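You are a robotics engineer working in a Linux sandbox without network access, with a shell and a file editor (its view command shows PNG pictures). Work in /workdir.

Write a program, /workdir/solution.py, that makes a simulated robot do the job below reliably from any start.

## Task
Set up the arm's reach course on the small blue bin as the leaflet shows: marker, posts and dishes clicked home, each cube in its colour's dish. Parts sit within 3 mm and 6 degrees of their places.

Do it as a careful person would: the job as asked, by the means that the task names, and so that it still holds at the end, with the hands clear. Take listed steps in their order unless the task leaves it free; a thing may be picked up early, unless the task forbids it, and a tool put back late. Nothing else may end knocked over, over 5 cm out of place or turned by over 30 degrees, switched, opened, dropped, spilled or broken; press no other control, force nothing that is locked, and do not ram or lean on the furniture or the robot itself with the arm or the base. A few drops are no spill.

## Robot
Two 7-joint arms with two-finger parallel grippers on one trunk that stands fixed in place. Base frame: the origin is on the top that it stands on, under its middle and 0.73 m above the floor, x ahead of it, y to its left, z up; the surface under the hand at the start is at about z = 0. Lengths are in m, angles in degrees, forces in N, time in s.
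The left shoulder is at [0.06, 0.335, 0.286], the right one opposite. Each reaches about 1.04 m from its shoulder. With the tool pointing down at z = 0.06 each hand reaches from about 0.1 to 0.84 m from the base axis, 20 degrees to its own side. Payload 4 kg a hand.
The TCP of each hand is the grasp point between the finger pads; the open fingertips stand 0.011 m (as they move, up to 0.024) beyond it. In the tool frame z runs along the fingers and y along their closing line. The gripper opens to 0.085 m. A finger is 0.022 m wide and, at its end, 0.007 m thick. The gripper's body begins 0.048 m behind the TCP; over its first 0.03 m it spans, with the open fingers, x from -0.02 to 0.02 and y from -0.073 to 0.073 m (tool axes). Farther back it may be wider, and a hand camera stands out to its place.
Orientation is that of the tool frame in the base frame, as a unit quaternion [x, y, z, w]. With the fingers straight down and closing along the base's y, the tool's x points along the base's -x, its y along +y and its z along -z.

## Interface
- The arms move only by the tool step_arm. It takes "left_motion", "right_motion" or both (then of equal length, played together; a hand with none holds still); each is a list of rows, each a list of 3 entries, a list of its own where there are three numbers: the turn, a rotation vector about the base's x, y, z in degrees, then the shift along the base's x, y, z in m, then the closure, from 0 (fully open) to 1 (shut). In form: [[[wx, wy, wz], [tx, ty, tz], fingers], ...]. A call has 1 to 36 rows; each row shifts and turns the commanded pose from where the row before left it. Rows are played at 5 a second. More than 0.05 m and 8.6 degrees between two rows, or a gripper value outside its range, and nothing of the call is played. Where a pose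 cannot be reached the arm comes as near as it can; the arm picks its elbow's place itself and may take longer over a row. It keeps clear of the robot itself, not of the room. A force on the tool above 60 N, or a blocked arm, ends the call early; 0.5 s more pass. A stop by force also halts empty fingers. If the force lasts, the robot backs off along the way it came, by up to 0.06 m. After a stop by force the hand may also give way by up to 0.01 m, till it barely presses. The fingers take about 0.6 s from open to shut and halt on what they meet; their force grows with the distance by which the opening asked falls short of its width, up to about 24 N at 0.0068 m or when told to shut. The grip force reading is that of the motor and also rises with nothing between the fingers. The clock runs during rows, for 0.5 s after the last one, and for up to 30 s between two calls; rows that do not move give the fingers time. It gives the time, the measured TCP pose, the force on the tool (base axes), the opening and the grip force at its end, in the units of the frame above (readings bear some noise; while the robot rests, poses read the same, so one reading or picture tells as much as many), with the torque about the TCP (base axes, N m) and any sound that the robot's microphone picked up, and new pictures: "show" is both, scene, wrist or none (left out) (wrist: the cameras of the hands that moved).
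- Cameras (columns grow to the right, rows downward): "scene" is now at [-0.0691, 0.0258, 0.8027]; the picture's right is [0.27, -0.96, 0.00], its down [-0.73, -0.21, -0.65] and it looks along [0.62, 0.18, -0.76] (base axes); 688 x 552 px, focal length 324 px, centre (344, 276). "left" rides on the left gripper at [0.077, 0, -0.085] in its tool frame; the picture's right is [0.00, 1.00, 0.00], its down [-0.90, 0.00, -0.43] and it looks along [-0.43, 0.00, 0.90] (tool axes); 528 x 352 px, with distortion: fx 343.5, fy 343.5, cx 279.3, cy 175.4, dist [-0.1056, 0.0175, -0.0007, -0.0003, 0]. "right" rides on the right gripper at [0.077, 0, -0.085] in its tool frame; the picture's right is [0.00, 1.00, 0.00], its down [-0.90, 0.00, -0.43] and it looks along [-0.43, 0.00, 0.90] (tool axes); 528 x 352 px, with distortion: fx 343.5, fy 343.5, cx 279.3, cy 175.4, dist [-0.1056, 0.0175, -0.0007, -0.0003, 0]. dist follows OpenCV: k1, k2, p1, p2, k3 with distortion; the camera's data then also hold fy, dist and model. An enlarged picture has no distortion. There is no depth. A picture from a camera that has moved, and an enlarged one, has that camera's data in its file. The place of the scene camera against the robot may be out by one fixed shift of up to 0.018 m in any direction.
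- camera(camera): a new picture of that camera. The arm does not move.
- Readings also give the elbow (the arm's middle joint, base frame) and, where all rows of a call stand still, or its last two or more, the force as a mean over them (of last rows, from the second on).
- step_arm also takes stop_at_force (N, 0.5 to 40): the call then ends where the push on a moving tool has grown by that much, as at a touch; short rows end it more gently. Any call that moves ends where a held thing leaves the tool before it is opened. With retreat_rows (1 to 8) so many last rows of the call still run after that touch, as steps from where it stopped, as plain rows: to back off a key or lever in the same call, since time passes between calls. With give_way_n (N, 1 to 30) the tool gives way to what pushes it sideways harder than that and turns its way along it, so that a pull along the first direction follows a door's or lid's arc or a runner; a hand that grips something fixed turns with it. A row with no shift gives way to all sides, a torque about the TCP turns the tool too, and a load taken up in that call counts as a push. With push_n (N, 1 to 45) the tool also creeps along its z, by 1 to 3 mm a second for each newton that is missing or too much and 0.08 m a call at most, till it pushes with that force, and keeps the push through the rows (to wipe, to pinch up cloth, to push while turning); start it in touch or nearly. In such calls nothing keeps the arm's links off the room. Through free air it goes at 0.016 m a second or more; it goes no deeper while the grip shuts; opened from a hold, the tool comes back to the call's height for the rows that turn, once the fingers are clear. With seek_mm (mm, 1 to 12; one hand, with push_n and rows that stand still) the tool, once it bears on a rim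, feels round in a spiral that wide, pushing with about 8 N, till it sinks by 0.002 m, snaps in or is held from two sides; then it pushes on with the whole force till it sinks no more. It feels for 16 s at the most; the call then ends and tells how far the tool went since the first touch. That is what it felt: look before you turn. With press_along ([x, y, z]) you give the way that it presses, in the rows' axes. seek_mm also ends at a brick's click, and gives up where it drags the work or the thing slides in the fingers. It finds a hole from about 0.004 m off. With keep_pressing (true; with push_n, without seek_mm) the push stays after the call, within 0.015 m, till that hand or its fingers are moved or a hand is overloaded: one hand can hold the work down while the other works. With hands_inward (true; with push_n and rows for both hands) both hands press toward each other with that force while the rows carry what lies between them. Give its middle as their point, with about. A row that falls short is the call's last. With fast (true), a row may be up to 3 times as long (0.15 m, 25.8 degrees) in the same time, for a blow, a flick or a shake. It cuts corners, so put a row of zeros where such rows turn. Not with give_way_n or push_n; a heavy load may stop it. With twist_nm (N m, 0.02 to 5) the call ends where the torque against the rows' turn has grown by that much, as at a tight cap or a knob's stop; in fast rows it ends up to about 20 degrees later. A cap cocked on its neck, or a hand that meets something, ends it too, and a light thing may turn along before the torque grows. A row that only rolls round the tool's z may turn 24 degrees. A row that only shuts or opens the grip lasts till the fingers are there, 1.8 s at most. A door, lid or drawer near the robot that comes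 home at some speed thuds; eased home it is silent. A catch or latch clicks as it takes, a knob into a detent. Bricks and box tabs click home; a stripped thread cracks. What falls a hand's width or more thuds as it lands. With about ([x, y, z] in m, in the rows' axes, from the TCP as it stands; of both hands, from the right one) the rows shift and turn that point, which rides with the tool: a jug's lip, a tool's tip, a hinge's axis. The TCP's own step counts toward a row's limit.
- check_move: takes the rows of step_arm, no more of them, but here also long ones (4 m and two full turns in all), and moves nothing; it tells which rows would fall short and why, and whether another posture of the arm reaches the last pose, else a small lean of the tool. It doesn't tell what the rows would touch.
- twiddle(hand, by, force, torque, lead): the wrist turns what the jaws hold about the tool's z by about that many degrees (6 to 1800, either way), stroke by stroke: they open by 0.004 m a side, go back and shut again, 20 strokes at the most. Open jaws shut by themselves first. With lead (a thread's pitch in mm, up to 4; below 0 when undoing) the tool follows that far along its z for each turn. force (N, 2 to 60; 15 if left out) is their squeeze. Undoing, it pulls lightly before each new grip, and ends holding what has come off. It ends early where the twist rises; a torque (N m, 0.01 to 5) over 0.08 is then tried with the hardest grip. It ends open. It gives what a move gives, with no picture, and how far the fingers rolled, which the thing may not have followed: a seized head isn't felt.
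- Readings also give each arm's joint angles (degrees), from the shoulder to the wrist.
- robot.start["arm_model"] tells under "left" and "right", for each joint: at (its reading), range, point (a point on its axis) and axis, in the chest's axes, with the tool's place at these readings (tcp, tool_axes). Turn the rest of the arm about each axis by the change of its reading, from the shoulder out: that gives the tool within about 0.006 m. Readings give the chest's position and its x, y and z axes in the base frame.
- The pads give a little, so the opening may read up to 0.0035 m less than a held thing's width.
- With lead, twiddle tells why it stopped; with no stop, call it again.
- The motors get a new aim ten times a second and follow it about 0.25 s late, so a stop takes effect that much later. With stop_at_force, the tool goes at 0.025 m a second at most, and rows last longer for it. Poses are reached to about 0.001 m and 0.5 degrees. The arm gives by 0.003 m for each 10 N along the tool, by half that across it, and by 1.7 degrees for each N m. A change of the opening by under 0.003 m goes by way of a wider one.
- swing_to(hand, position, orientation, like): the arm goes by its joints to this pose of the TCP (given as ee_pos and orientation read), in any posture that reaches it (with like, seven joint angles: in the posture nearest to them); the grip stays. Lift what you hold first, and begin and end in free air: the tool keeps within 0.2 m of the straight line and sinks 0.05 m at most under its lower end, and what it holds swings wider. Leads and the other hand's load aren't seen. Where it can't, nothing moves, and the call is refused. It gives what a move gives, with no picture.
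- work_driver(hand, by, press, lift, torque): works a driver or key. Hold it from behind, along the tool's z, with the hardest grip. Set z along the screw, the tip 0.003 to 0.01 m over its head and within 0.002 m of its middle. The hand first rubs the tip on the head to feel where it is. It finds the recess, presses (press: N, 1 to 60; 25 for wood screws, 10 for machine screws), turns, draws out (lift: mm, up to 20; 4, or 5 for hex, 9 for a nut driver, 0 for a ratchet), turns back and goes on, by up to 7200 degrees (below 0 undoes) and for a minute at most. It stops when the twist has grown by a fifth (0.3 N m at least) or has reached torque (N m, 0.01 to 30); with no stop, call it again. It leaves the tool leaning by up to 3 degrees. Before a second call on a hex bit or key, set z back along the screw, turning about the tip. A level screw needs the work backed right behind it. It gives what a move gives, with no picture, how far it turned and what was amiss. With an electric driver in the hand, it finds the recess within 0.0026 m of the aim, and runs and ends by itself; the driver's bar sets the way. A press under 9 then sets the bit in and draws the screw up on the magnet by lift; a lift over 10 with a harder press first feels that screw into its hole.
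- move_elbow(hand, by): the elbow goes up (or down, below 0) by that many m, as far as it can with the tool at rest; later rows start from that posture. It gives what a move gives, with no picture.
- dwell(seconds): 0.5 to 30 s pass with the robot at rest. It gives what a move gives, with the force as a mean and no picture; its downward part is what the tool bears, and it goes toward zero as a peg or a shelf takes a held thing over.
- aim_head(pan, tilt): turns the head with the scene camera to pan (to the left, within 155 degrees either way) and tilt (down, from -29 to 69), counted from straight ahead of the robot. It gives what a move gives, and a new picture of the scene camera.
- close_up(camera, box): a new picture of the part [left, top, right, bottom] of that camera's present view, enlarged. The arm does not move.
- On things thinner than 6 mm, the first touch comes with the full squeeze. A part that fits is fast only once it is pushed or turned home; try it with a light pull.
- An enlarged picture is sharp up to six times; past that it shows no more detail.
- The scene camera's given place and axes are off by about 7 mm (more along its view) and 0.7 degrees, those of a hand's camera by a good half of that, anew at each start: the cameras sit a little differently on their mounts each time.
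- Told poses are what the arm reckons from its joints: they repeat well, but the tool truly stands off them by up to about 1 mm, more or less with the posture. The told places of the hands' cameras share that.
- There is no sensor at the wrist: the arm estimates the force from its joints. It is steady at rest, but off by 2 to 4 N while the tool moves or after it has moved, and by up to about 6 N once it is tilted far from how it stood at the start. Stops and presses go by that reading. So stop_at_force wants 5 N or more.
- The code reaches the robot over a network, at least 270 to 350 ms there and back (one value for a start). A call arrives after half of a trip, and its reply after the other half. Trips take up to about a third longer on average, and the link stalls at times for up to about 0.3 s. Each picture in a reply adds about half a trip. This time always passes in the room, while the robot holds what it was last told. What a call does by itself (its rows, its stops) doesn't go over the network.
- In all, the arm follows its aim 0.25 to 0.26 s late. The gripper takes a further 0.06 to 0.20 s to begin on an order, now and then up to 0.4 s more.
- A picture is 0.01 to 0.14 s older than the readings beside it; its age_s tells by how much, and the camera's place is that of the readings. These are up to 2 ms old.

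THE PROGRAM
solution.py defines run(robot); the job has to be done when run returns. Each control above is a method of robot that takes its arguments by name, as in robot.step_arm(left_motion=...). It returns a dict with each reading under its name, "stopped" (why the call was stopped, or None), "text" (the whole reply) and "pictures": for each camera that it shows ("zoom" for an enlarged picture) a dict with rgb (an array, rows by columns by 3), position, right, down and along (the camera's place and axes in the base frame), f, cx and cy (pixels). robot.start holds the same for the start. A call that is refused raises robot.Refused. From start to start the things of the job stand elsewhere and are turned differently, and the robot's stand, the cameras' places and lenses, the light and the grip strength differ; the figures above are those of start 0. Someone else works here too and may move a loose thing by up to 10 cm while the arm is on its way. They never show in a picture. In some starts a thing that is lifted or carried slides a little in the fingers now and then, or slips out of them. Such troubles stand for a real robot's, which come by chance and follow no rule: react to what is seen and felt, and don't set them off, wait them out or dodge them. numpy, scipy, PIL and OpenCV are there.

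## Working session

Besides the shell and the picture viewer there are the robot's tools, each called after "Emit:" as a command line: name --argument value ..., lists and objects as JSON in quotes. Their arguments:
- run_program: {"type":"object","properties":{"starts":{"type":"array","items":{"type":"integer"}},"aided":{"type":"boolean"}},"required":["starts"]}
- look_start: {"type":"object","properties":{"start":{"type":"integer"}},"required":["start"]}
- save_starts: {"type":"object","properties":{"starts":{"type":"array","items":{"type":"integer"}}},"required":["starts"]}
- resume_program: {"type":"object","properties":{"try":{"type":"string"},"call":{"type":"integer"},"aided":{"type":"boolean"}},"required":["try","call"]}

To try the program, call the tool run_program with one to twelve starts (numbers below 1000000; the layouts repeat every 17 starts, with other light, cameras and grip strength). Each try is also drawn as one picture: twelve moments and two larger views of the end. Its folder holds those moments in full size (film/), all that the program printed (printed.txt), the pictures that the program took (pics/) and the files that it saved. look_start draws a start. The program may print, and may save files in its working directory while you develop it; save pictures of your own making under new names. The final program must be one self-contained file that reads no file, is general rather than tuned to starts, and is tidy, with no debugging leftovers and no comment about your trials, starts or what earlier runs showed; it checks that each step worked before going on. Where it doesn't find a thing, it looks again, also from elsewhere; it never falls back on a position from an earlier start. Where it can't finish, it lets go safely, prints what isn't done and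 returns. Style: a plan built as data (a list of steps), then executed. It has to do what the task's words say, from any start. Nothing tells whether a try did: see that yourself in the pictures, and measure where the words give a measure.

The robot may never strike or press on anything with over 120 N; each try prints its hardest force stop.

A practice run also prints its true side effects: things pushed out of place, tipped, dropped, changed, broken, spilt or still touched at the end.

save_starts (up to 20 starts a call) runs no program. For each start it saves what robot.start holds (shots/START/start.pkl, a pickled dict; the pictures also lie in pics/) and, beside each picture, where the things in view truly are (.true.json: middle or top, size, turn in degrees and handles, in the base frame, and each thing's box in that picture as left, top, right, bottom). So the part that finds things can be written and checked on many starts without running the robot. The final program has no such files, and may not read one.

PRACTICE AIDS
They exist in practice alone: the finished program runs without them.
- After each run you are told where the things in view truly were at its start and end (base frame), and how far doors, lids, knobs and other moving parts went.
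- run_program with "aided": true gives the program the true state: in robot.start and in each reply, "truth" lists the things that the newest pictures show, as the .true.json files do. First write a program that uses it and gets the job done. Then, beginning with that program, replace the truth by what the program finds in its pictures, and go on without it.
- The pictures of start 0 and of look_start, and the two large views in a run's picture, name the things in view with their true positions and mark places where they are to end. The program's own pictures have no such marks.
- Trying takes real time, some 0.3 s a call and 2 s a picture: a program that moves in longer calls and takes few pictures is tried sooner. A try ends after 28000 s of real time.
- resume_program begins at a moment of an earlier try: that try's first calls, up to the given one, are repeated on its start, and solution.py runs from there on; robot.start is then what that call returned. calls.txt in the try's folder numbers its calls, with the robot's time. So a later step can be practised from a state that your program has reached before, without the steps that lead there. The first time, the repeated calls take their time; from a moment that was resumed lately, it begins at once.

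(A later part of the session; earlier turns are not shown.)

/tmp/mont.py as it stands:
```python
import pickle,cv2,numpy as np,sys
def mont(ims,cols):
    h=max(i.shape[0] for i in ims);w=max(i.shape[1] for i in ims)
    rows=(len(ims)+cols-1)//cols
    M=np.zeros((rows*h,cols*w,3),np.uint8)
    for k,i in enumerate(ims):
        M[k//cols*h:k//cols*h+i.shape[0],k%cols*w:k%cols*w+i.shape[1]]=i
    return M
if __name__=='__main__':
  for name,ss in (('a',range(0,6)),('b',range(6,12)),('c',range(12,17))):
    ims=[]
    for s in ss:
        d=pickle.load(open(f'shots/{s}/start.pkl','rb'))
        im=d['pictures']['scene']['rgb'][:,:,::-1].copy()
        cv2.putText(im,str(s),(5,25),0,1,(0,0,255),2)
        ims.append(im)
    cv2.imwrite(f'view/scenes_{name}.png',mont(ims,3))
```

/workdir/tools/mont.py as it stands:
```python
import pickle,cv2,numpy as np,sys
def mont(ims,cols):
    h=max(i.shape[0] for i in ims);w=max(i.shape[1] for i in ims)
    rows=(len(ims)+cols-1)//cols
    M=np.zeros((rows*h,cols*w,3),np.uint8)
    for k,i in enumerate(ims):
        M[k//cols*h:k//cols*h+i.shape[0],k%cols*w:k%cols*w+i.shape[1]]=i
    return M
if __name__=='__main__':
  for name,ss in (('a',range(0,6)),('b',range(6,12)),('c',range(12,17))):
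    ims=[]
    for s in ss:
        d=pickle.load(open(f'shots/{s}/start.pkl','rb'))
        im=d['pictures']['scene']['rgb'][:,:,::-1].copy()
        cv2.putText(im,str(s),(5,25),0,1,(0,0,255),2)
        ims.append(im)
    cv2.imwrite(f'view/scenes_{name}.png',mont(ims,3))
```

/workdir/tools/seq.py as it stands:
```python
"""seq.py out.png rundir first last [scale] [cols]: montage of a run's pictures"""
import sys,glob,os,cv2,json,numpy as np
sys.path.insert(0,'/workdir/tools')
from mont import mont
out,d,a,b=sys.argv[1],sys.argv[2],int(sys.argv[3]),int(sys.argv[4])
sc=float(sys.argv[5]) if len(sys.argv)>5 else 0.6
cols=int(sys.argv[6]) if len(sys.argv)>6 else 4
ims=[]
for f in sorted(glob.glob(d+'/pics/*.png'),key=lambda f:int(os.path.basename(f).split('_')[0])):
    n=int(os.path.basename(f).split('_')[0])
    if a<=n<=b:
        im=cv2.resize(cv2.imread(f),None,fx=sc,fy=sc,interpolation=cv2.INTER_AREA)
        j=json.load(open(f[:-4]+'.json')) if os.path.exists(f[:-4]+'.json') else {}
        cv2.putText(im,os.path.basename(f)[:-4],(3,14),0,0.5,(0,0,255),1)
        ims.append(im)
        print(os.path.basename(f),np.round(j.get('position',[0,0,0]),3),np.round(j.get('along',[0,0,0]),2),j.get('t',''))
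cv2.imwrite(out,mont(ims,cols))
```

Emit:
run_program --starts '[418,422,411,424,421,408,410,414,419,423,417,415]'

```text
start 418: the program ran to its end; ended at 718 s after 339 calls; force stops 0; side effects: none; picture: runs/031_start418/film.png
truly, at the start (base frame, m): target cube middle [0.788, 0.49, 0.016], turned -87.0 degrees; target cube middle [0.676, 0.476, 0.016], turned 131.0 degrees; target cube middle [0.728, 0.514, 0.016], turned 151.0 degrees; target cube middle [0.517, 0.674, 0.016], turned 0.0 degrees; start marker middle [0.439, 0.032, 0.016], turned 130.0 degrees; target post middle [0.371, 0.103, 0.025], turned -127.0 degrees; target dish middle [0.703, 0.377, 0.012], turned 66.0 degrees; target post middle [0.44, 0.114, 0.038], turned 39.0 degrees; target dish middle [0.606, 0.512, 0.012], turned 145.0 degrees; target post middle [0.332, 0.251, 0.045], turned 39.0 degrees; target dish middle [0.432, 0.552, 0.012], turned 30.0 degrees; target post middle [0.404, 0.16, 0.052], turned 39.0 degrees; target dish middle [0.8, 0.402, 0.012], turned -42.0 degrees; peg plate middle [0.522, 0.298, 0.125], turned 45.0 degrees; small bin lid middle [0.52, 0.3, 0.119], turned 45.0 degrees; post holder middle [0.404, 0.16, 0.009], turned 39.0 degrees
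truly, at the end (base frame, m): target cube middle [0.521, 0.234, 0.194], turned -134.0 degrees; target cube middle [0.552, 0.33, 0.209], turned 136.0 degrees; target cube middle [0.456, 0.298, 0.223], turned 136.0 degrees; target cube middle [0.454, 0.363, 0.236], turned -45.0 degrees; start marker middle [0.616, 0.265, 0.136], turned -94.0 degrees; target post middle [0.52, 0.234, 0.146], turned -112.0 degrees; target dish middle [0.52, 0.234, 0.173], turned 67.0 degrees; target post middle [0.551, 0.33, 0.153], turned 81.0 degrees; target dish middle [0.551, 0.33, 0.187], turned 146.0 degrees; target post middle [0.455, 0.298, 0.16], turned 39.0 degrees; target dish middle [0.456, 0.298, 0.201], turned 33.0 degrees; target post middle [0.454, 0.363, 0.167], turned 98.0 degrees; target dish middle [0.454, 0.363, 0.215], turned -73.0 degrees; course leaflet middle [0.207, 0.597, 0.133], turned 59.0 degrees
put in the pink dish: the pink dish slipped out of the fingers
The course is set up.

start 422: the program ran to its end; ended at 948 s after 402 calls; force stops 0; side effects: none; picture: runs/031_start422/film.png
truly, at the start (base frame, m): target cube middle [0.779, 0.29, 0.016], turned -116.0 degrees; target cube middle [0.597, 0.454, 0.016], turned 78.0 degrees; target cube middle [0.861, 0.377, 0.016], turned -103.0 degrees; target cube middle [0.658, 0.404, 0.016], turned 23.0 degrees; start marker middle [0.474, 0.011, 0.016], turned -86.0 degrees; target post middle [0.531, -0.003, 0.007], turned -128.0 degrees; target dish middle [0.715, 0.356, 0.012], turned -153.0 degrees; target post middle [0.431, 0.127, 0.038], turned 37.0 degrees; target dish middle [0.881, 0.268, 0.012], turned 118.0 degrees; target post middle [0.326, 0.266,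 0.045], turned 37.0 degrees; target dish middle [0.491, 0.461, 0.012], turned -125.0 degrees; target post middle [0.396, 0.173, 0.052], turned 37.0 degrees; target dish middle [0.774, 0.409, 0.012], turned 51.0 degrees; course leaflet middle [0.368, 0.593, 0.133], turned 53.0 degrees; peg plate middle [0.592, 0.228, 0.125], turned 45.0 degrees; small bin lid middle [0.59, 0.23, 0.119], turned 45.0 degrees
truly, at the end (base frame, m): target cube middle [0.585, 0.158, 0.194], turned -135.0 degrees; target cube middle [0.616, 0.253, 0.209], turned 135.0 degrees; target cube middle [0.52, 0.221, 0.223], turned -135.0 degrees; target cube middle [0.518, 0.285, 0.237], turned 45.0 degrees; start marker middle [0.681, 0.189, 0.136], turned -10.0 degrees; target post middle [0.586, 0.157, 0.146], turned 57.0 degrees; target dish middle [0.586, 0.157, 0.173], turned 177.0 degrees; target post middle [0.616, 0.254, 0.153], turned 8.0 degrees; target dish middle [0.615, 0.254, 0.187], turned 149.0 degrees; target post middle [0.52, 0.222, 0.16], turned 6.0 degrees; target dish middle [0.521, 0.222, 0.201], turned -125.0 degrees; target post middle [0.519, 0.286, 0.167], turned 7.0 degrees; target dish middle [0.519, 0.286, 0.215], turned 71.0 degrees; course leaflet middle [0.368, 0.593, 0.133], turned 53.0 degrees
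The course is set up.

start 411: the program ran to its end; ended at 711 s after 333 calls; force stops 0; side effects: none; picture: runs/031_start411/film.png
truly, at the start (base frame, m): target cube middle [0.376, 0.312, 0.016], turned -13.0 degrees; target cube middle [0.02, 0.136, 0.016], turned 114.0 degrees; target cube middle [0.292, 0.337, 0.016], turned -112.0 degrees; target cube middle [0.09, 0.223, 0.016], turned 173.0 degrees; start marker middle [0.117, -0.18, 0.015], turned -49.0 degrees; target post middle [0.107, -0.117, 0.025], turned 33.0 degrees; target dish middle [0.175, 0.367, 0.012], turned -145.0 degrees; target post middle [0.355, -0.105, 0.038], turned 91.0 degrees; target dish middle [0.462, 0.286, 0.012], turned 92.0 degrees; target post middle [0.181, -0.109, 0.045], turned 91.0 degrees; target dish middle [0.193, 0.268, 0.012], turned 114.0 degrees; target post middle [0.297, -0.106, 0.052], turned 91.0 degrees; target dish middle [0.366, 0.232, 0.012], turned 84.0 degrees; peg plate middle [0.258, 0.08, 0.125], turned 90.0 degrees; small bin lid middle [0.255, 0.08, 0.119], turned 90.0 degrees; small bin middle [0.255, 0.08, 0.063], turned 90.0 degrees
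truly, at the end (base frame, m): target cube middle [0.301, 0.035, 0.194], turned 0.0 degrees; target cube middle [0.257, 0.125, 0.209], turned 1.0 degrees; target cube middle [0.21, 0.035, 0.223], turned -179.0 degrees; target cube middle [0.163, 0.078, 0.237], turned 90.0 degrees; start marker middle [0.347, 0.124, 0.136], turned 42.0 degrees; target post middle [0.301, 0.034, 0.146], turned 92.0 degrees; target dish middle [0.301, 0.034, 0.173], turned -129.0 degrees; target post middle [0.255, 0.124, 0.153], turned 106.0 degrees; target dish middle [0.255, 0.124, 0.187], turned 92.0 degrees; target post middle [0.209, 0.034, 0.16], turned 92.0 degrees; target dish middle [0.209, 0.034, 0.201], turned 116.0 degrees; target post middle [0.163, 0.079, 0.167], turned 61.0 degrees; target dish middle [0.163, 0.079, 0.215], turned 9.0 degrees; wheel roller middle [0.143, -0.597, 0.02], turned 90.0 degrees; wheel roller middle [0.143, -0.649, 0.02], turned 90.0 degrees; power plug middle [0.247, 0.589, 0.008], turned 90.0 degrees
The course is set up.

start 424: the program ran to its end; ended at 678 s after 325 calls; force stops 0; side effects: none; picture: runs/031_start424/film.png
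truly, at the start (base frame, m): target cube middle [0.662, 0.506, 0.016], turned 48.0 degrees; target cube middle [0.822, 0.415, 0.016], turned -5.0 degrees; target cube middle [0.708, 0.46, 0.016], turned -124.0 degrees; start marker middle [0.749, 0.221, 0.015], turned -16.0 degrees; target post middle [0.255, 0.287, 0.025], turned 160.0 degrees; target dish middle [0.61, 0.448, 0.012], turned 35.0 degrees; target post middle [0.486, 0.097, 0.038], turned 39.0 degrees; target dish middle [0.754, 0.367, 0.012], turned -54.0 degrees; target post middle [0.376, 0.232, 0.045], turned 39.0 degrees; target dish middle [0.543, 0.557, 0.012], turned 31.0 degrees; target post middle [0.449, 0.142, 0.052], turned 39.0 degrees; target dish middle [0.67, 0.59, 0.012], turned -29.0 degrees; course leaflet middle [0.203, 0.591, 0.133], turned 46.0 degrees; peg plate middle [0.522, 0.298, 0.125], turned 45.0 degrees; small bin lid middle [0.52, 0.301, 0.119], turned 45.0 degrees; post holder middle [0.449, 0.142, 0.009], turned 39.0 degrees
truly, at the end (base frame, m): target cube middle [0.52, 0.233, 0.194], turned 136.0 degrees; target cube middle [0.549, 0.33, 0.209], turned 45.0 degrees; target cube middle [0.455, 0.297, 0.223], turned -45.0 degrees; target cube middle [0.454, 0.362, 0.237], turned -134.0 degrees; start marker middle [0.616, 0.265, 0.136], turned -48.0 degrees; target post middle [0.52, 0.233, 0.146], turned 130.0 degrees; target dish middle [0.52, 0.233, 0.173], turned -7.0 degrees; target post middle [0.551, 0.33, 0.153], turned 54.0 degrees; target dish middle [0.551, 0.33, 0.187], turned -84.0 degrees; target post middle [0.455, 0.298, 0.16], turned 39.0 degrees; target dish middle [0.455, 0.298, 0.201], turned -14.0 degrees; target post middle [0.454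, 0.362, 0.167], turned 55.0 degrees; target dish middle [0.454, 0.362, 0.215], turned 2.0 degrees; course leaflet middle [0.203, 0.591, 0.133], turned 46.0 degrees
The course is set up.

start 421: the program ran to its end; ended at 732 s after 347 calls; force stops 0; side effects: none; picture: runs/031_start421/film.png
truly, at the start (base frame, m): target cube middle [0.667, 0.376, 0.016], turned -172.0 degrees; target cube middle [0.71, 0.541, 0.016], turned -86.0 degrees; target cube middle [0.766, 0.264, 0.016], turned 143.0 degrees; target cube middle [0.573, 0.558, 0.016], turned 31.0 degrees; start marker middle [0.373, -0.007, 0.015], turned -109.0 degrees; target post middle [0.436, 0.185, 0.025], turned -81.0 degrees; target dish middle [0.879, 0.39, 0.012], turned 116.0 degrees; target post middle [0.482, 0.052, 0.038], turned 47.0 degrees; target dish middle [0.72, 0.433, 0.012], turned 58.0 degrees; target post middle [0.355, 0.171, 0.045], turned 47.0 degrees; target dish middle [0.473, 0.432, 0.012], turned -165.0 degrees; target post middle [0.439, 0.092, 0.052], turned 47.0 degrees; target dish middle [0.661, 0.486, 0.012], turned -148.0 degrees; course leaflet middle [0.381, 0.566, 0.133], turned 44.0 degrees; post holder middle [0.439, 0.092, 0.009], turned 47.0 degrees; peg plate middle [0.592, 0.228, 0.125], turned 45.0 degrees
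truly, at the end (base frame, m): target cube middle [0.591, 0.165, 0.194], turned -135.0 degrees; target cube middle [0.622, 0.259, 0.209], turned -135.0 degrees; target cube middle [0.525, 0.229, 0.223], turned 136.0 degrees; target cube middle [0.525, 0.292, 0.237], turned 45.0 degrees; start marker middle [0.687, 0.195, 0.136], turned 66.0 degrees; target post middle [0.591, 0.163, 0.146], turned -95.0 degrees; target dish middle [0.591, 0.163, 0.173], turned 116.0 degrees; target post middle [0.622, 0.26, 0.153], turned 61.0 degrees; target dish middle [0.623, 0.26, 0.187], turned 27.0 degrees; target post middle [0.526, 0.228, 0.16], turned 32.0 degrees; target dish middle [0.526, 0.229, 0.201], turned 180.0 degrees; target post middle [0.525, 0.293, 0.167], turned 47.0 degrees; target dish middle [0.526, 0.293, 0.215], turned -124.0 degrees; course leaflet middle [0.381, 0.566, 0.133], turned 44.0 degrees
put in the pink dish: the pink dish slipped out of the fingers
The course is set up.

start 408: the program ran to its end; ended at 1353 s after 582 calls; force stops 0; side effects: course post yellow on the floor; picture: runs/031_start408/film.png
truly, at the start (base frame, m): target cube middle [0.882, 0.341, 0.016], turned 38.0 degrees; target cube middle [0.541, 0.49, 0.016], turned 64.0 degrees; target cube middle [0.921, 0.282, 0.016], turned -104.0 degrees; target cube middle [0.49, 0.428, 0.016], turned 125.0 degrees; start marker middle [0.436, 0.002, 0.015], turned -75.0 degrees; target post middle [0.599, 0.035, 0.025], turned -118.0 degrees; target dish middle [0.696, 0.478, 0.012], turned -50.0 degrees; target post middle [0.453, 0.102, 0.038], turned 40.0 degrees; target dish middle [0.825, 0.267, 0.012], turned 123.0 degrees; target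 post middle [0.342, 0.235, 0.045], turned 40.0 degrees; target dish middle [0.603, 0.435, 0.012], turned -131.0 degrees; target post middle [0.416, 0.146, 0.052], turned 40.0 degrees; target dish middle [0.77, 0.373, 0.012], turned 23.0 degrees; course leaflet middle [0.309, 0.498, 0.133], turned 34.0 degrees; peg plate middle [0.592, 0.228, 0.125], turned 45.0 degrees; small bin lid middle [0.59, 0.23, 0.119], turned 45.0 degrees
truly, at the end (base frame, m): target cube middle [0.882, 0.341, 0.016], turned 38.0 degrees; target cube middle [0.62, 0.262, 0.209], turned 46.0 degrees; target cube middle [0.523, 0.229, 0.222], turned -134.0 degrees; target cube middle [0.522, 0.293, 0.236], turned 135.0 degrees; start marker middle [0.686, 0.197, 0.136], turned 0.0 degrees; target post middle [0.698, 0.038, -0.722], turned 159.0 degrees; target dish middle [0.696, 0.478, 0.012], turned -50.0 degrees; target post middle [0.621, 0.261, 0.153], turned 41.0 degrees; target dish middle [0.621, 0.261, 0.187], turned 154.0 degrees; target post middle [0.524, 0.229, 0.16], turned 22.0 degrees; target dish middle [0.525, 0.229, 0.201], turned -115.0 degrees; target post middle [0.523, 0.294, 0.167], turned 85.0 degrees; target dish middle [0.523, 0.294, 0.215], turned 53.0 degrees; course leaflet middle [0.297, 0.51, 0.133], turned 38.0 degrees
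put in the yellow post: the yellow post slipped out of the fingers
put in the yellow post: the yellow post cannot be reached
put in the yellow post: the fingers missed the yellow post
put in the yellow post: the yellow post cannot be reached
put in the yellow post: the yellow post cannot be reached
put in the yellow post: the yellow post cannot be reached
put in the yellow post: the yellow post cannot be reached
put in the yellow post: the yellow post cannot be reached
put in the yellow post: the yellow post cannot be reached
put in the yellow post: the yellow post was not found
put in the yellow post: the yellow post was not found
put in the yellow post: the yellow post cannot be reached
put in the yellow post: the yellow post was not found
Not done: yellow post, yellow dish, yellow cube

start 410: the program ran to its end; ended at 783 s after 352 calls; force stops 0; side effects: none; picture: runs/031_start410/film.png
truly, at the start (base frame, m): target cube middle [0.891, 0.313, 0.016], turned -115.0 degrees; target cube middle [0.536, 0.556, 0.016], turned 5.0 degrees; target cube middle [0.855, 0.366, 0.016], turned -77.0 degrees; target cube middle [0.748, 0.446, 0.016], turned 92.0 degrees; start marker middle [0.41, 0.038, 0.015], turned -32.0 degrees; target post middle [0.484, -0.005, 0.025], turned -101.0 degrees; target dish middle [0.666, 0.388, 0.012], turned 14.0 degrees; target post middle [0.5, 0.083, 0.038], turned 40.0 degrees; target dish middle [0.837, 0.26, 0.012], turned 74.0 degrees; target post middle [0.388, 0.217, 0.045], turned 40.0 degrees; target dish middle [0.596, 0.51, 0.012], turned 11.0 degrees; target post middle [0.462, 0.128, 0.052], turned 40.0 degrees; target dish middle [0.773, 0.335, 0.012], turned -164.0 degrees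; post holder middle [0.462, 0.128, 0.009], turned 40.0 degrees; peg plate middle [0.592, 0.228, 0.125], turned 45.0 degrees; small bin lid middle [0.59, 0.23, 0.119], turned 45.0 degrees
truly, at the end (base frame, m): target cube middle [0.59, 0.164, 0.195], turned -134.0 degrees; target cube middle [0.624, 0.259, 0.209], turned -44.0 degrees; target cube middle [0.527, 0.228, 0.223], turned -135.0 degrees; target cube middle [0.526, 0.292, 0.237], turned 46.0 degrees; start marker middle [0.688, 0.195, 0.136], turned 13.0 degrees; target post middle [0.592, 0.163, 0.146], turned -101.0 degrees; target dish middle [0.592, 0.163, 0.173], turned -2.0 degrees; target post middle [0.622, 0.259, 0.153], turned 41.0 degrees; target dish middle [0.622, 0.259, 0.187], turned 59.0 degrees; target post middle [0.526, 0.228, 0.16], turned 41.0 degrees; target dish middle [0.527, 0.227, 0.201], turned -3.0 degrees; target post middle [0.525, 0.292, 0.167], turned 41.0 degrees; target dish middle [0.526, 0.292, 0.215], turned 167.0 degrees; course leaflet middle [0.332, 0.585, 0.133], turned 37.0 degrees
The course is set up.

start 414: the program ran to its end; ended at 631 s after 311 calls; force stops 0; side effects: none; picture: runs/031_start414/film.png
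truly, at the start (base frame, m): target cube middle [0.699, 0.472, 0.016], turned -118.0 degrees; target cube middle [0.839, 0.318, 0.016], turned -78.0 degrees; target cube middle [0.729, 0.423, 0.016], turned -144.0 degrees; target cube middle [0.887, 0.35, 0.016], turned 127.0 degrees; start marker middle [0.513, -0.093, 0.015], turned 5.0 degrees; target post middle [0.356, 0.273, 0.025], turned 16.0 degrees; target dish middle [0.63, 0.429, 0.012], turned -67.0 degrees; target post middle [0.491, 0.042, 0.038], turned 42.0 degrees; target dish middle [0.717, 0.349, 0.012], turned 139.0 degrees; target post middle [0.375, 0.171, 0.045], turned 42.0 degrees; target dish middle [0.62, 0.6, 0.012], turned -103.0 degrees; target post middle [0.453, 0.085, 0.052], turned 42.0 degrees; target dish middle [0.58, 0.514, 0.012], turned -1.0 degrees; course leaflet middle [0.306, 0.512, 0.133], turned 45.0 degrees; post holder middle [0.453, 0.085, 0.009], turned 42.0 degrees; peg plate middle [0.592, 0.228, 0.125], turned 45.0 degrees
truly, at the end (base frame, m): target cube middle [0.592, 0.164, 0.194], turned -134.0 degrees; target cube middle [0.624, 0.259, 0.209], turned -45.0 degrees; target cube middle [0.526, 0.227, 0.223], turned -134.0 degrees; target cube middle [0.526, 0.292, 0.237], turned 135.0 degrees; start marker middle [0.688, 0.195, 0.136], turned 6.0 degrees; target post middle [0.592, 0.164, 0.146], turned -15.0 degrees; target dish middle [0.592, 0.164, 0.173], turned -68.0 degrees; target post middle [0.623, 0.26, 0.153], turned 57.0 degrees; target dish middle [0.623, 0.26, 0.187], turned 123.0 degrees; target post middle [0.527, 0.228, 0.16], turned 27.0 degrees; target dish middle [0.527, 0.228, 0.201], turned -134.0 degrees; target post middle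 [0.526, 0.293, 0.167], turned 73.0 degrees; target dish middle [0.526, 0.292, 0.215], turned 29.0 degrees; course leaflet middle [0.306, 0.512, 0.133], turned 45.0 degrees
The course is set up.

start 419: the program ran to its end; ended at 627 s after 303 calls; force stops 0; side effects: none; picture: runs/031_start419/film.png
truly, at the start (base frame, m): target cube middle [0.895, 0.275, 0.016], turned -130.0 degrees; target cube middle [0.572, 0.476, 0.016], turned -172.0 degrees; target cube middle [0.838, 0.379, 0.016], turned 118.0 degrees; target cube middle [0.694, 0.53, 0.016], turned 137.0 degrees; start marker middle [0.254, 0.291, 0.015], turned -133.0 degrees; target post middle [0.432, 0.386, 0.025], turned -156.0 degrees; target dish middle [0.734, 0.418, 0.012], turned 38.0 degrees; target post middle [0.447, 0.102, 0.038], turned 35.0 degrees; target dish middle [0.809, 0.268, 0.012], turned 131.0 degrees; target post middle [0.347, 0.244, 0.045], turned 35.0 degrees; target dish middle [0.631, 0.433, 0.012], turned 155.0 degrees; target post middle [0.414, 0.149, 0.052], turned 35.0 degrees; post holder middle [0.414, 0.149, 0.009], turned 35.0 degrees; peg plate middle [0.592, 0.228, 0.125], turned 45.0 degrees; small bin lid middle [0.59, 0.23, 0.119], turned 45.0 degrees; course leaflet middle [0.363, 0.568, 0.133], turned 30.0 degrees
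truly, at the end (base frame, m): target cube middle [0.59, 0.16, 0.194], turned -134.0 degrees; target cube middle [0.621, 0.257, 0.209], turned 46.0 degrees; target cube middle [0.524, 0.224, 0.222], turned 136.0 degrees; target cube middle [0.523, 0.288, 0.236], turned 136.0 degrees; start marker middle [0.686, 0.192, 0.136], turned -42.0 degrees; target post middle [0.59, 0.16, 0.146], turned -156.0 degrees; target dish middle [0.59, 0.16, 0.173], turned 8.0 degrees; target post middle [0.62, 0.256, 0.153], turned 36.0 degrees; target dish middle [0.62, 0.256, 0.187], turned 101.0 degrees; target post middle [0.524, 0.224, 0.16], turned 21.0 degrees; target dish middle [0.524, 0.224, 0.201], turned 111.0 degrees; target post middle [0.523, 0.288, 0.167], turned 36.0 degrees; target dish middle [0.523, 0.288, 0.215], turned 35.0 degrees; course leaflet middle [0.363, 0.568, 0.133], turned 30.0 degrees
The course is set up.

start 423: the program ran to its end; ended at 1799 s after 738 calls; force stops 0; side effects: course post yellow on the floor; picture: runs/031_start423/film.png
truly, at the start (base frame, m): target cube middle [0.905, 0.327, 0.016], turned -173.0 degrees; target cube middle [0.652, 0.541, 0.016], turned 22.0 degrees; target cube middle [0.804, 0.35, 0.016], turned 2.0 degrees; target cube middle [0.639, 0.47, 0.016], turned -67.0 degrees; start marker middle [0.555, 0.056, 0.015], turned 131.0 degrees; target post middle [0.333, 0.251, 0.025], turned 96.0 degrees; target dish middle [0.698, 0.411, 0.012], turned 57.0 degrees; target post middle [0.494, 0.03, 0.038], turned 45.0 degrees; target dish middle [0.848, 0.251, 0.012], turned 94.0 degrees; target post middle [0.371, 0.153, 0.045], turned 45.0 degrees; target dish middle [0.501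, 0.495, 0.012], turned -176.0 degrees; target post middle [0.453, 0.071, 0.052], turned 45.0 degrees; target dish middle [0.729, 0.331, 0.012], turned 42.0 degrees; post holder middle [0.453, 0.071, 0.009], turned 45.0 degrees; peg plate middle [0.592, 0.228, 0.125], turned 45.0 degrees; small bin lid middle [0.59, 0.23, 0.119], turned 45.0 degrees
truly, at the end (base frame, m): target cube middle [0.905, 0.327, 0.016], turned -173.0 degrees; target cube middle [0.621, 0.261, 0.209], turned -45.0 degrees; target cube middle [0.526, 0.229, 0.222], turned -45.0 degrees; target cube middle [0.525, 0.294, 0.237], turned -45.0 degrees; start marker middle [0.687, 0.196, 0.136], turned 146.0 degrees; target post middle [1.317, -0.343, -0.722], turned 32.0 degrees; target dish middle [0.698, 0.411, 0.012], turned 57.0 degrees; target post middle [0.622, 0.261, 0.153], turned 90.0 degrees; target dish middle [0.622, 0.261, 0.187], turned 79.0 degrees; target post middle [0.526, 0.229, 0.16], turned 30.0 degrees; target dish middle [0.526, 0.229, 0.201], turned 124.0 degrees; target post middle [0.525, 0.293, 0.167], turned 46.0 degrees; target dish middle [0.525, 0.293, 0.215], turned 42.0 degrees; course leaflet middle [0.339, 0.571, 0.133], turned 44.0 degrees
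put in the yellow post: the yellow post slipped out of the fingers
put in the yellow post: the yellow post has turned in the fingers
getting clear: the yellow post slipped out of the fingers
put in the yellow post: the yellow post cannot be reached
put in the yellow post: the yellow post cannot be reached
put in the yellow post: the yellow post cannot be reached
put in the yellow post: the yellow post was not found
put in the yellow post: the yellow post cannot be reached
put in the yellow post: the yellow post cannot be reached
put in the yellow post: the yellow post was not found
put in the yellow post: the yellow post cannot be reached
put in the yellow post: the yellow post cannot be reached
put in the yellow post: the yellow post was not found
put in the yellow post: the yellow post cannot be reached
Not done: yellow post, yellow dish, yellow cube

start 417: the program ran to its end; ended at 589 s after 277 calls; force stops 0; side effects: none; picture: runs/031_start417/film.png
truly, at the start (base frame, m): target cube middle [0.612, 0.617, 0.016], turned 42.0 degrees; target cube middle [0.555, 0.562, 0.016], turned 54.0 degrees; target cube middle [0.868, 0.376, 0.016], turned 16.0 degrees; target cube middle [0.496, 0.53, 0.016], turned 26.0 degrees; start marker middle [0.528, 0.055, 0.015], turned -120.0 degrees; target post middle [0.371, 0.072, 0.025], turned -110.0 degrees; target dish middle [0.75, 0.473, 0.012], turned 44.0 degrees; target post middle [0.432, 0.129, 0.038], turned 43.0 degrees; target dish middle [0.825, 0.307, 0.012], turned -107.0 degrees; target post middle [0.314, 0.256, 0.045], turned 43.0 degrees; target dish middle [0.656, 0.437, 0.012], turned -16.0 degrees; target post middle [0.393, 0.171, 0.052], turned 43.0 degrees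; target dish middle [0.731, 0.365, 0.012], turned 149.0 degrees; course leaflet middle [0.232, 0.575, 0.133], turned 28.0 degrees; peg plate middle [0.557, 0.263, 0.125], turned 45.0 degrees; post holder middle [0.393, 0.171, 0.009], turned 43.0 degrees
truly, at the end (base frame, m): target cube middle [0.556, 0.198, 0.194], turned 44.0 degrees; target cube middle [0.588, 0.293, 0.209], turned 44.0 degrees; target cube middle [0.491, 0.263, 0.223], turned -46.0 degrees; target cube middle [0.49, 0.326, 0.237], turned -46.0 degrees; start marker middle [0.652, 0.23, 0.136], turned -106.0 degrees; target post middle [0.556, 0.198, 0.146], turned -111.0 degrees; target dish middle [0.556, 0.198, 0.173], turned -1.0 degrees; target post middle [0.587, 0.294, 0.153], turned 42.0 degrees; target dish middle [0.587, 0.294, 0.187], turned -91.0 degrees; target post middle [0.491, 0.263, 0.16], turned 28.0 degrees; target dish middle [0.491, 0.263, 0.201], turned -62.0 degrees; target post middle [0.489, 0.327, 0.167], turned 58.0 degrees; target dish middle [0.489, 0.326, 0.215], turned 87.0 degrees; course leaflet middle [0.232, 0.575, 0.133], turned 28.0 degrees
The course is set up.

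start 415: the program ran to its end; ended at 635 s after 294 calls; force stops 0; side effects: none; picture: runs/031_start415/film.png
truly, at the start (base frame, m): target cube middle [0.81, 0.404, 0.016], turned -122.0 degrees; target cube middle [0.575, 0.669, 0.016], turned -175.0 degrees; target cube middle [0.635, 0.57, 0.016], turned -28.0 degrees; start marker middle [0.193, 0.17, 0.015], turned -177.0 degrees; target post middle [0.329, 0.433, 0.025], turned -43.0 degrees; target dish middle [0.715, 0.342, 0.012], turned 52.0 degrees; target post middle [0.447, 0.16, 0.038], turned 45.0 degrees; target dish middle [0.813, 0.294, 0.012], turned -13.0 degrees; target post middle [0.324, 0.283, 0.045], turned 45.0 degrees; target dish middle [0.658, 0.474, 0.012], turned 140.0 degrees; target post middle [0.406, 0.201, 0.052], turned 45.0 degrees; target dish middle [0.539, 0.56, 0.012], turned -47.0 degrees; course leaflet middle [0.251, 0.605, 0.133], turned 59.0 degrees; peg plate middle [0.522, 0.298, 0.125], turned 45.0 degrees; small bin lid middle [0.52, 0.3, 0.119], turned 45.0 degrees; post holder middle [0.406, 0.201, 0.009], turned 45.0 degrees
truly, at the end (base frame, m): target cube middle [0.52, 0.235, 0.194], turned -135.0 degrees; target cube middle [0.55, 0.331, 0.209], turned 135.0 degrees; target cube middle [0.455, 0.299, 0.223], turned -45.0 degrees; target cube middle [0.455, 0.364, 0.236], turned 45.0 degrees; start marker middle [0.616, 0.266, 0.136], turned 168.0 degrees; target post middle [0.52, 0.235, 0.146], turned -59.0 degrees; target dish middle [0.52, 0.235, 0.173], turned 24.0 degrees; target post middle [0.551, 0.331, 0.153], turned 57.0 degrees; target dish middle [0.551, 0.331, 0.187], turned -43.0 degrees; target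 post middle [0.456, 0.299, 0.16], turned 45.0 degrees; target dish middle [0.456, 0.299, 0.201], turned 139.0 degrees; target post middle [0.454, 0.364, 0.167], turned 75.0 degrees; target dish middle [0.455, 0.364, 0.215], turned -3.0 degrees; course leaflet middle [0.251, 0.605, 0.133], turned 59.0 degrees
The course is set up.
```

```bash
cd /workdir; for r in 031_start408 031_start423; do echo "== $r"; awk 'NR>30 && NR<190{printf "%s%s ", (NR%10==0?"["$1"]":""), substr($4,1,2)} END{print ""}' runs/$r/calls.txt; done; python3 tools/seq.py view/a.png runs/031_start408 55 150 0.6 5;  python3 tools/seq.py view/b.png runs/031_start423 55 160 0.6 5
```

```text
== 031_start408
st ca st st ca st sw ca st [40]ca st st st st st st ca st sw [50]sw ca st ca st st ca st sw sw [60]st sw ca sw ca sw ca sw ca sw [70]ca st st sw ca sw ca sw ca sw [80]ca sw ca sw ca sw ca sw ca sw [90]sw ca st sw ca st ca st st sw [100]ca st ca st st st st sw ca sw [110]ca sw ca st st sw ca st sw ca [120]st ca st st ca st sw sw ca st [130]ca st st st st ca st sw ca st [140]ca st st ca st sw ca st ca st [150]st st st st st ca st sw ca st [160]ca st st ca st sw sw ca st ca [170]st st st st st ca sw ca sw ca [180]st st sw ca sw ca sw ca st st 
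== 031_start423
ca st sw sw ca st ca st st [40]st st ca st sw sw ca st ca st [50]st ca st sw st st sw ca sw ca [60]sw ca st sw sw ca st ca st st [70]st sw sw st st st st sw ca st [80]sw ca st ca st st st sw sw sw [90]st st st st sw ca st sw ca st [100]ca st st ca st sw ca st ca st [110]st ca st st sw sw ca sw ca sw [120]ca sw ca sw ca sw ca st st sw [130]ca sw ca sw ca st st sw ca st [140]sw ca st ca st st ca st sw sw [150]ca st ca st st st st ca st sw [160]ca st ca st st ca st sw ca st [170]ca st st st st ca st sw ca st [180]ca st st ca st sw sw ca st ca 
057_left.png [0.723 0.262 0.268] [-0.21 -0.37 -0.9 ] 
065_left.png [0.721 0.264 0.347] [-0.21 -0.37 -0.9 ] 
070_left.png [0.582 0.021 0.245] [ 0.05  0.05 -1.  ] 
072_left.png [0.609 0.047 0.181] [ 0.05  0.05 -1.  ] 
076_left.png [0.609 0.047 0.156] [ 0.05  0.05 -1.  ] 
083_left.png [0.587 0.231 0.493] [-0.06 -0.11 -0.99] 
085_left.png [0.546 0.019 0.392] [-0.06 -0.11 -0.99] 
087_left.png [0.609 0.167 0.526] [-0.06 -0.11 -0.99] 
090_left.png [0.339 0.432 0.241] [ 0.1  -0.06 -0.99] 
092_left.png [0.257 0.431 0.267] [ 0.42 -0.   -0.91] 
097_left.png [0.588 0.23  0.493] [-0.07 -0.11 -0.99] 
099_left.png [0.546 0.018 0.392] [-0.06 -0.11 -0.99] 
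102_left.png [0.61  0.167 0.526] [-0.06 -0.11 -0.99] 
104_left.png [ 0.399 -0.213  0.374] [ 0.1   0.25 -0.96] 
106_left.png [0.819 0.207 0.375] [-0.33 -0.18 -0.93] 
109_left.png [ 0.355 -0.088  0.392] [ 0.06  0.1  -0.99] 
111_left.png [0.588 0.188 0.525] [-0.06  0.1  -0.99] 
113_left.png [0.522 0.494 0.231] [-0.41  0.06 -0.91] 
117_left.png [0.397 0.55  0.269] [ 0.18 -0.33 -0.93] 
121_left.png [0.434 0.509 0.246] [ 0.06 -0.07 -1.  ] 
123_left.png [0.416 0.529 0.175] [ 0.06 -0.07 -1.  ] 
128_left.png [0.424 0.537 0.246] [ 0.11 -0.21 -0.97] 
130_left.png [0.414 0.548 0.173] [ 0.11 -0.21 -0.97] 
137_left.png [0.588 0.23  0.494] [-0.06 -0.11 -0.99] 
139_left.png [0.483 0.506 0.392] [ 0.1  -0.06 -0.99] 
141_left.png [0.428 0.523 0.246] [ 0.12  0.   -0.99] 
146_left.png [0.588 0.23  0.493] [-0.06 -0.11 -0.99] 
150_left.png [0.462 0.145 0.247] [-0.07 -0.26 -0.96] 
060_left.png [0.67  0.181 0.366] [ 0.06  0.06 -1.  ] 
065_left.png [0.333 0.264 0.246] [ 0.   -0.09 -1.  ] 
068_left.png [0.332 0.29  0.175] [ 0.   -0.09 -1.  ] 
071_left.png [0.332 0.29  0.15 ] [-0.   -0.09 -1.  ] 
078_left.png [0.589 0.23  0.493] [-0.06 -0.1  -0.99] 
081_left.png [0.335 0.189 0.393] [-0.1  -0.06 -0.99] 
083_left.png [0.477 0.134 0.217] [-0.12  0.31 -0.94] 
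088_left.png [0.361 0.068 0.124] [ 0.59  0.69 -0.41] 
091_left.png [0.392 0.105 0.067] [ 0.58  0.7  -0.42] 
104_left.png [0.298 0.056 0.218] [-0.3   0.3  -0.91] 
107_left.png [0.392 0.023 0.155] [-0.71  0.42 -0.57] 
110_left.png [0.36  0.044 0.089] [-0.72  0.41 -0.56] 
124_left.png [0.25  0.02  0.246] [ 0.1  -0.06 -0.99] 
127_left.png [0.206 0.032 0.239] [ 0.26 -0.07 -0.96] 
130_left.png [0.193 0.035 0.164] [ 0.26 -0.07 -0.96] 
133_left.png [0.192 0.035 0.14 ] [ 0.26 -0.07 -0.96] 
136_left.png [0.567 0.127 0.36 ] [ 0.13  0.23 -0.96] 
139_left.png [0.561 0.115 0.283] [ 0.13  0.23 -0.96] 
142_left.png [0.562 0.116 0.273] [ 0.13  0.23 -0.96] 
148_left.png [0.473 0.231 0.507] [ 0.25  0.1  -0.96] 
150_left.png [ 0.61  -0.078  0.374] [-0.06  0.41 -0.91] 
152_left.png [0.718 0.432 0.374] [-0.06 -0.21 -0.98] 
155_left.png [0.484 0.167 0.392] [ 0.06  0.11 -0.99] 
157_left.png [0.506 0.475 0.491] [-0.1  -0.25 -0.96] 
159_left.png [0.52  0.558 0.228] [-0.3   0.3  -0.91] 
```

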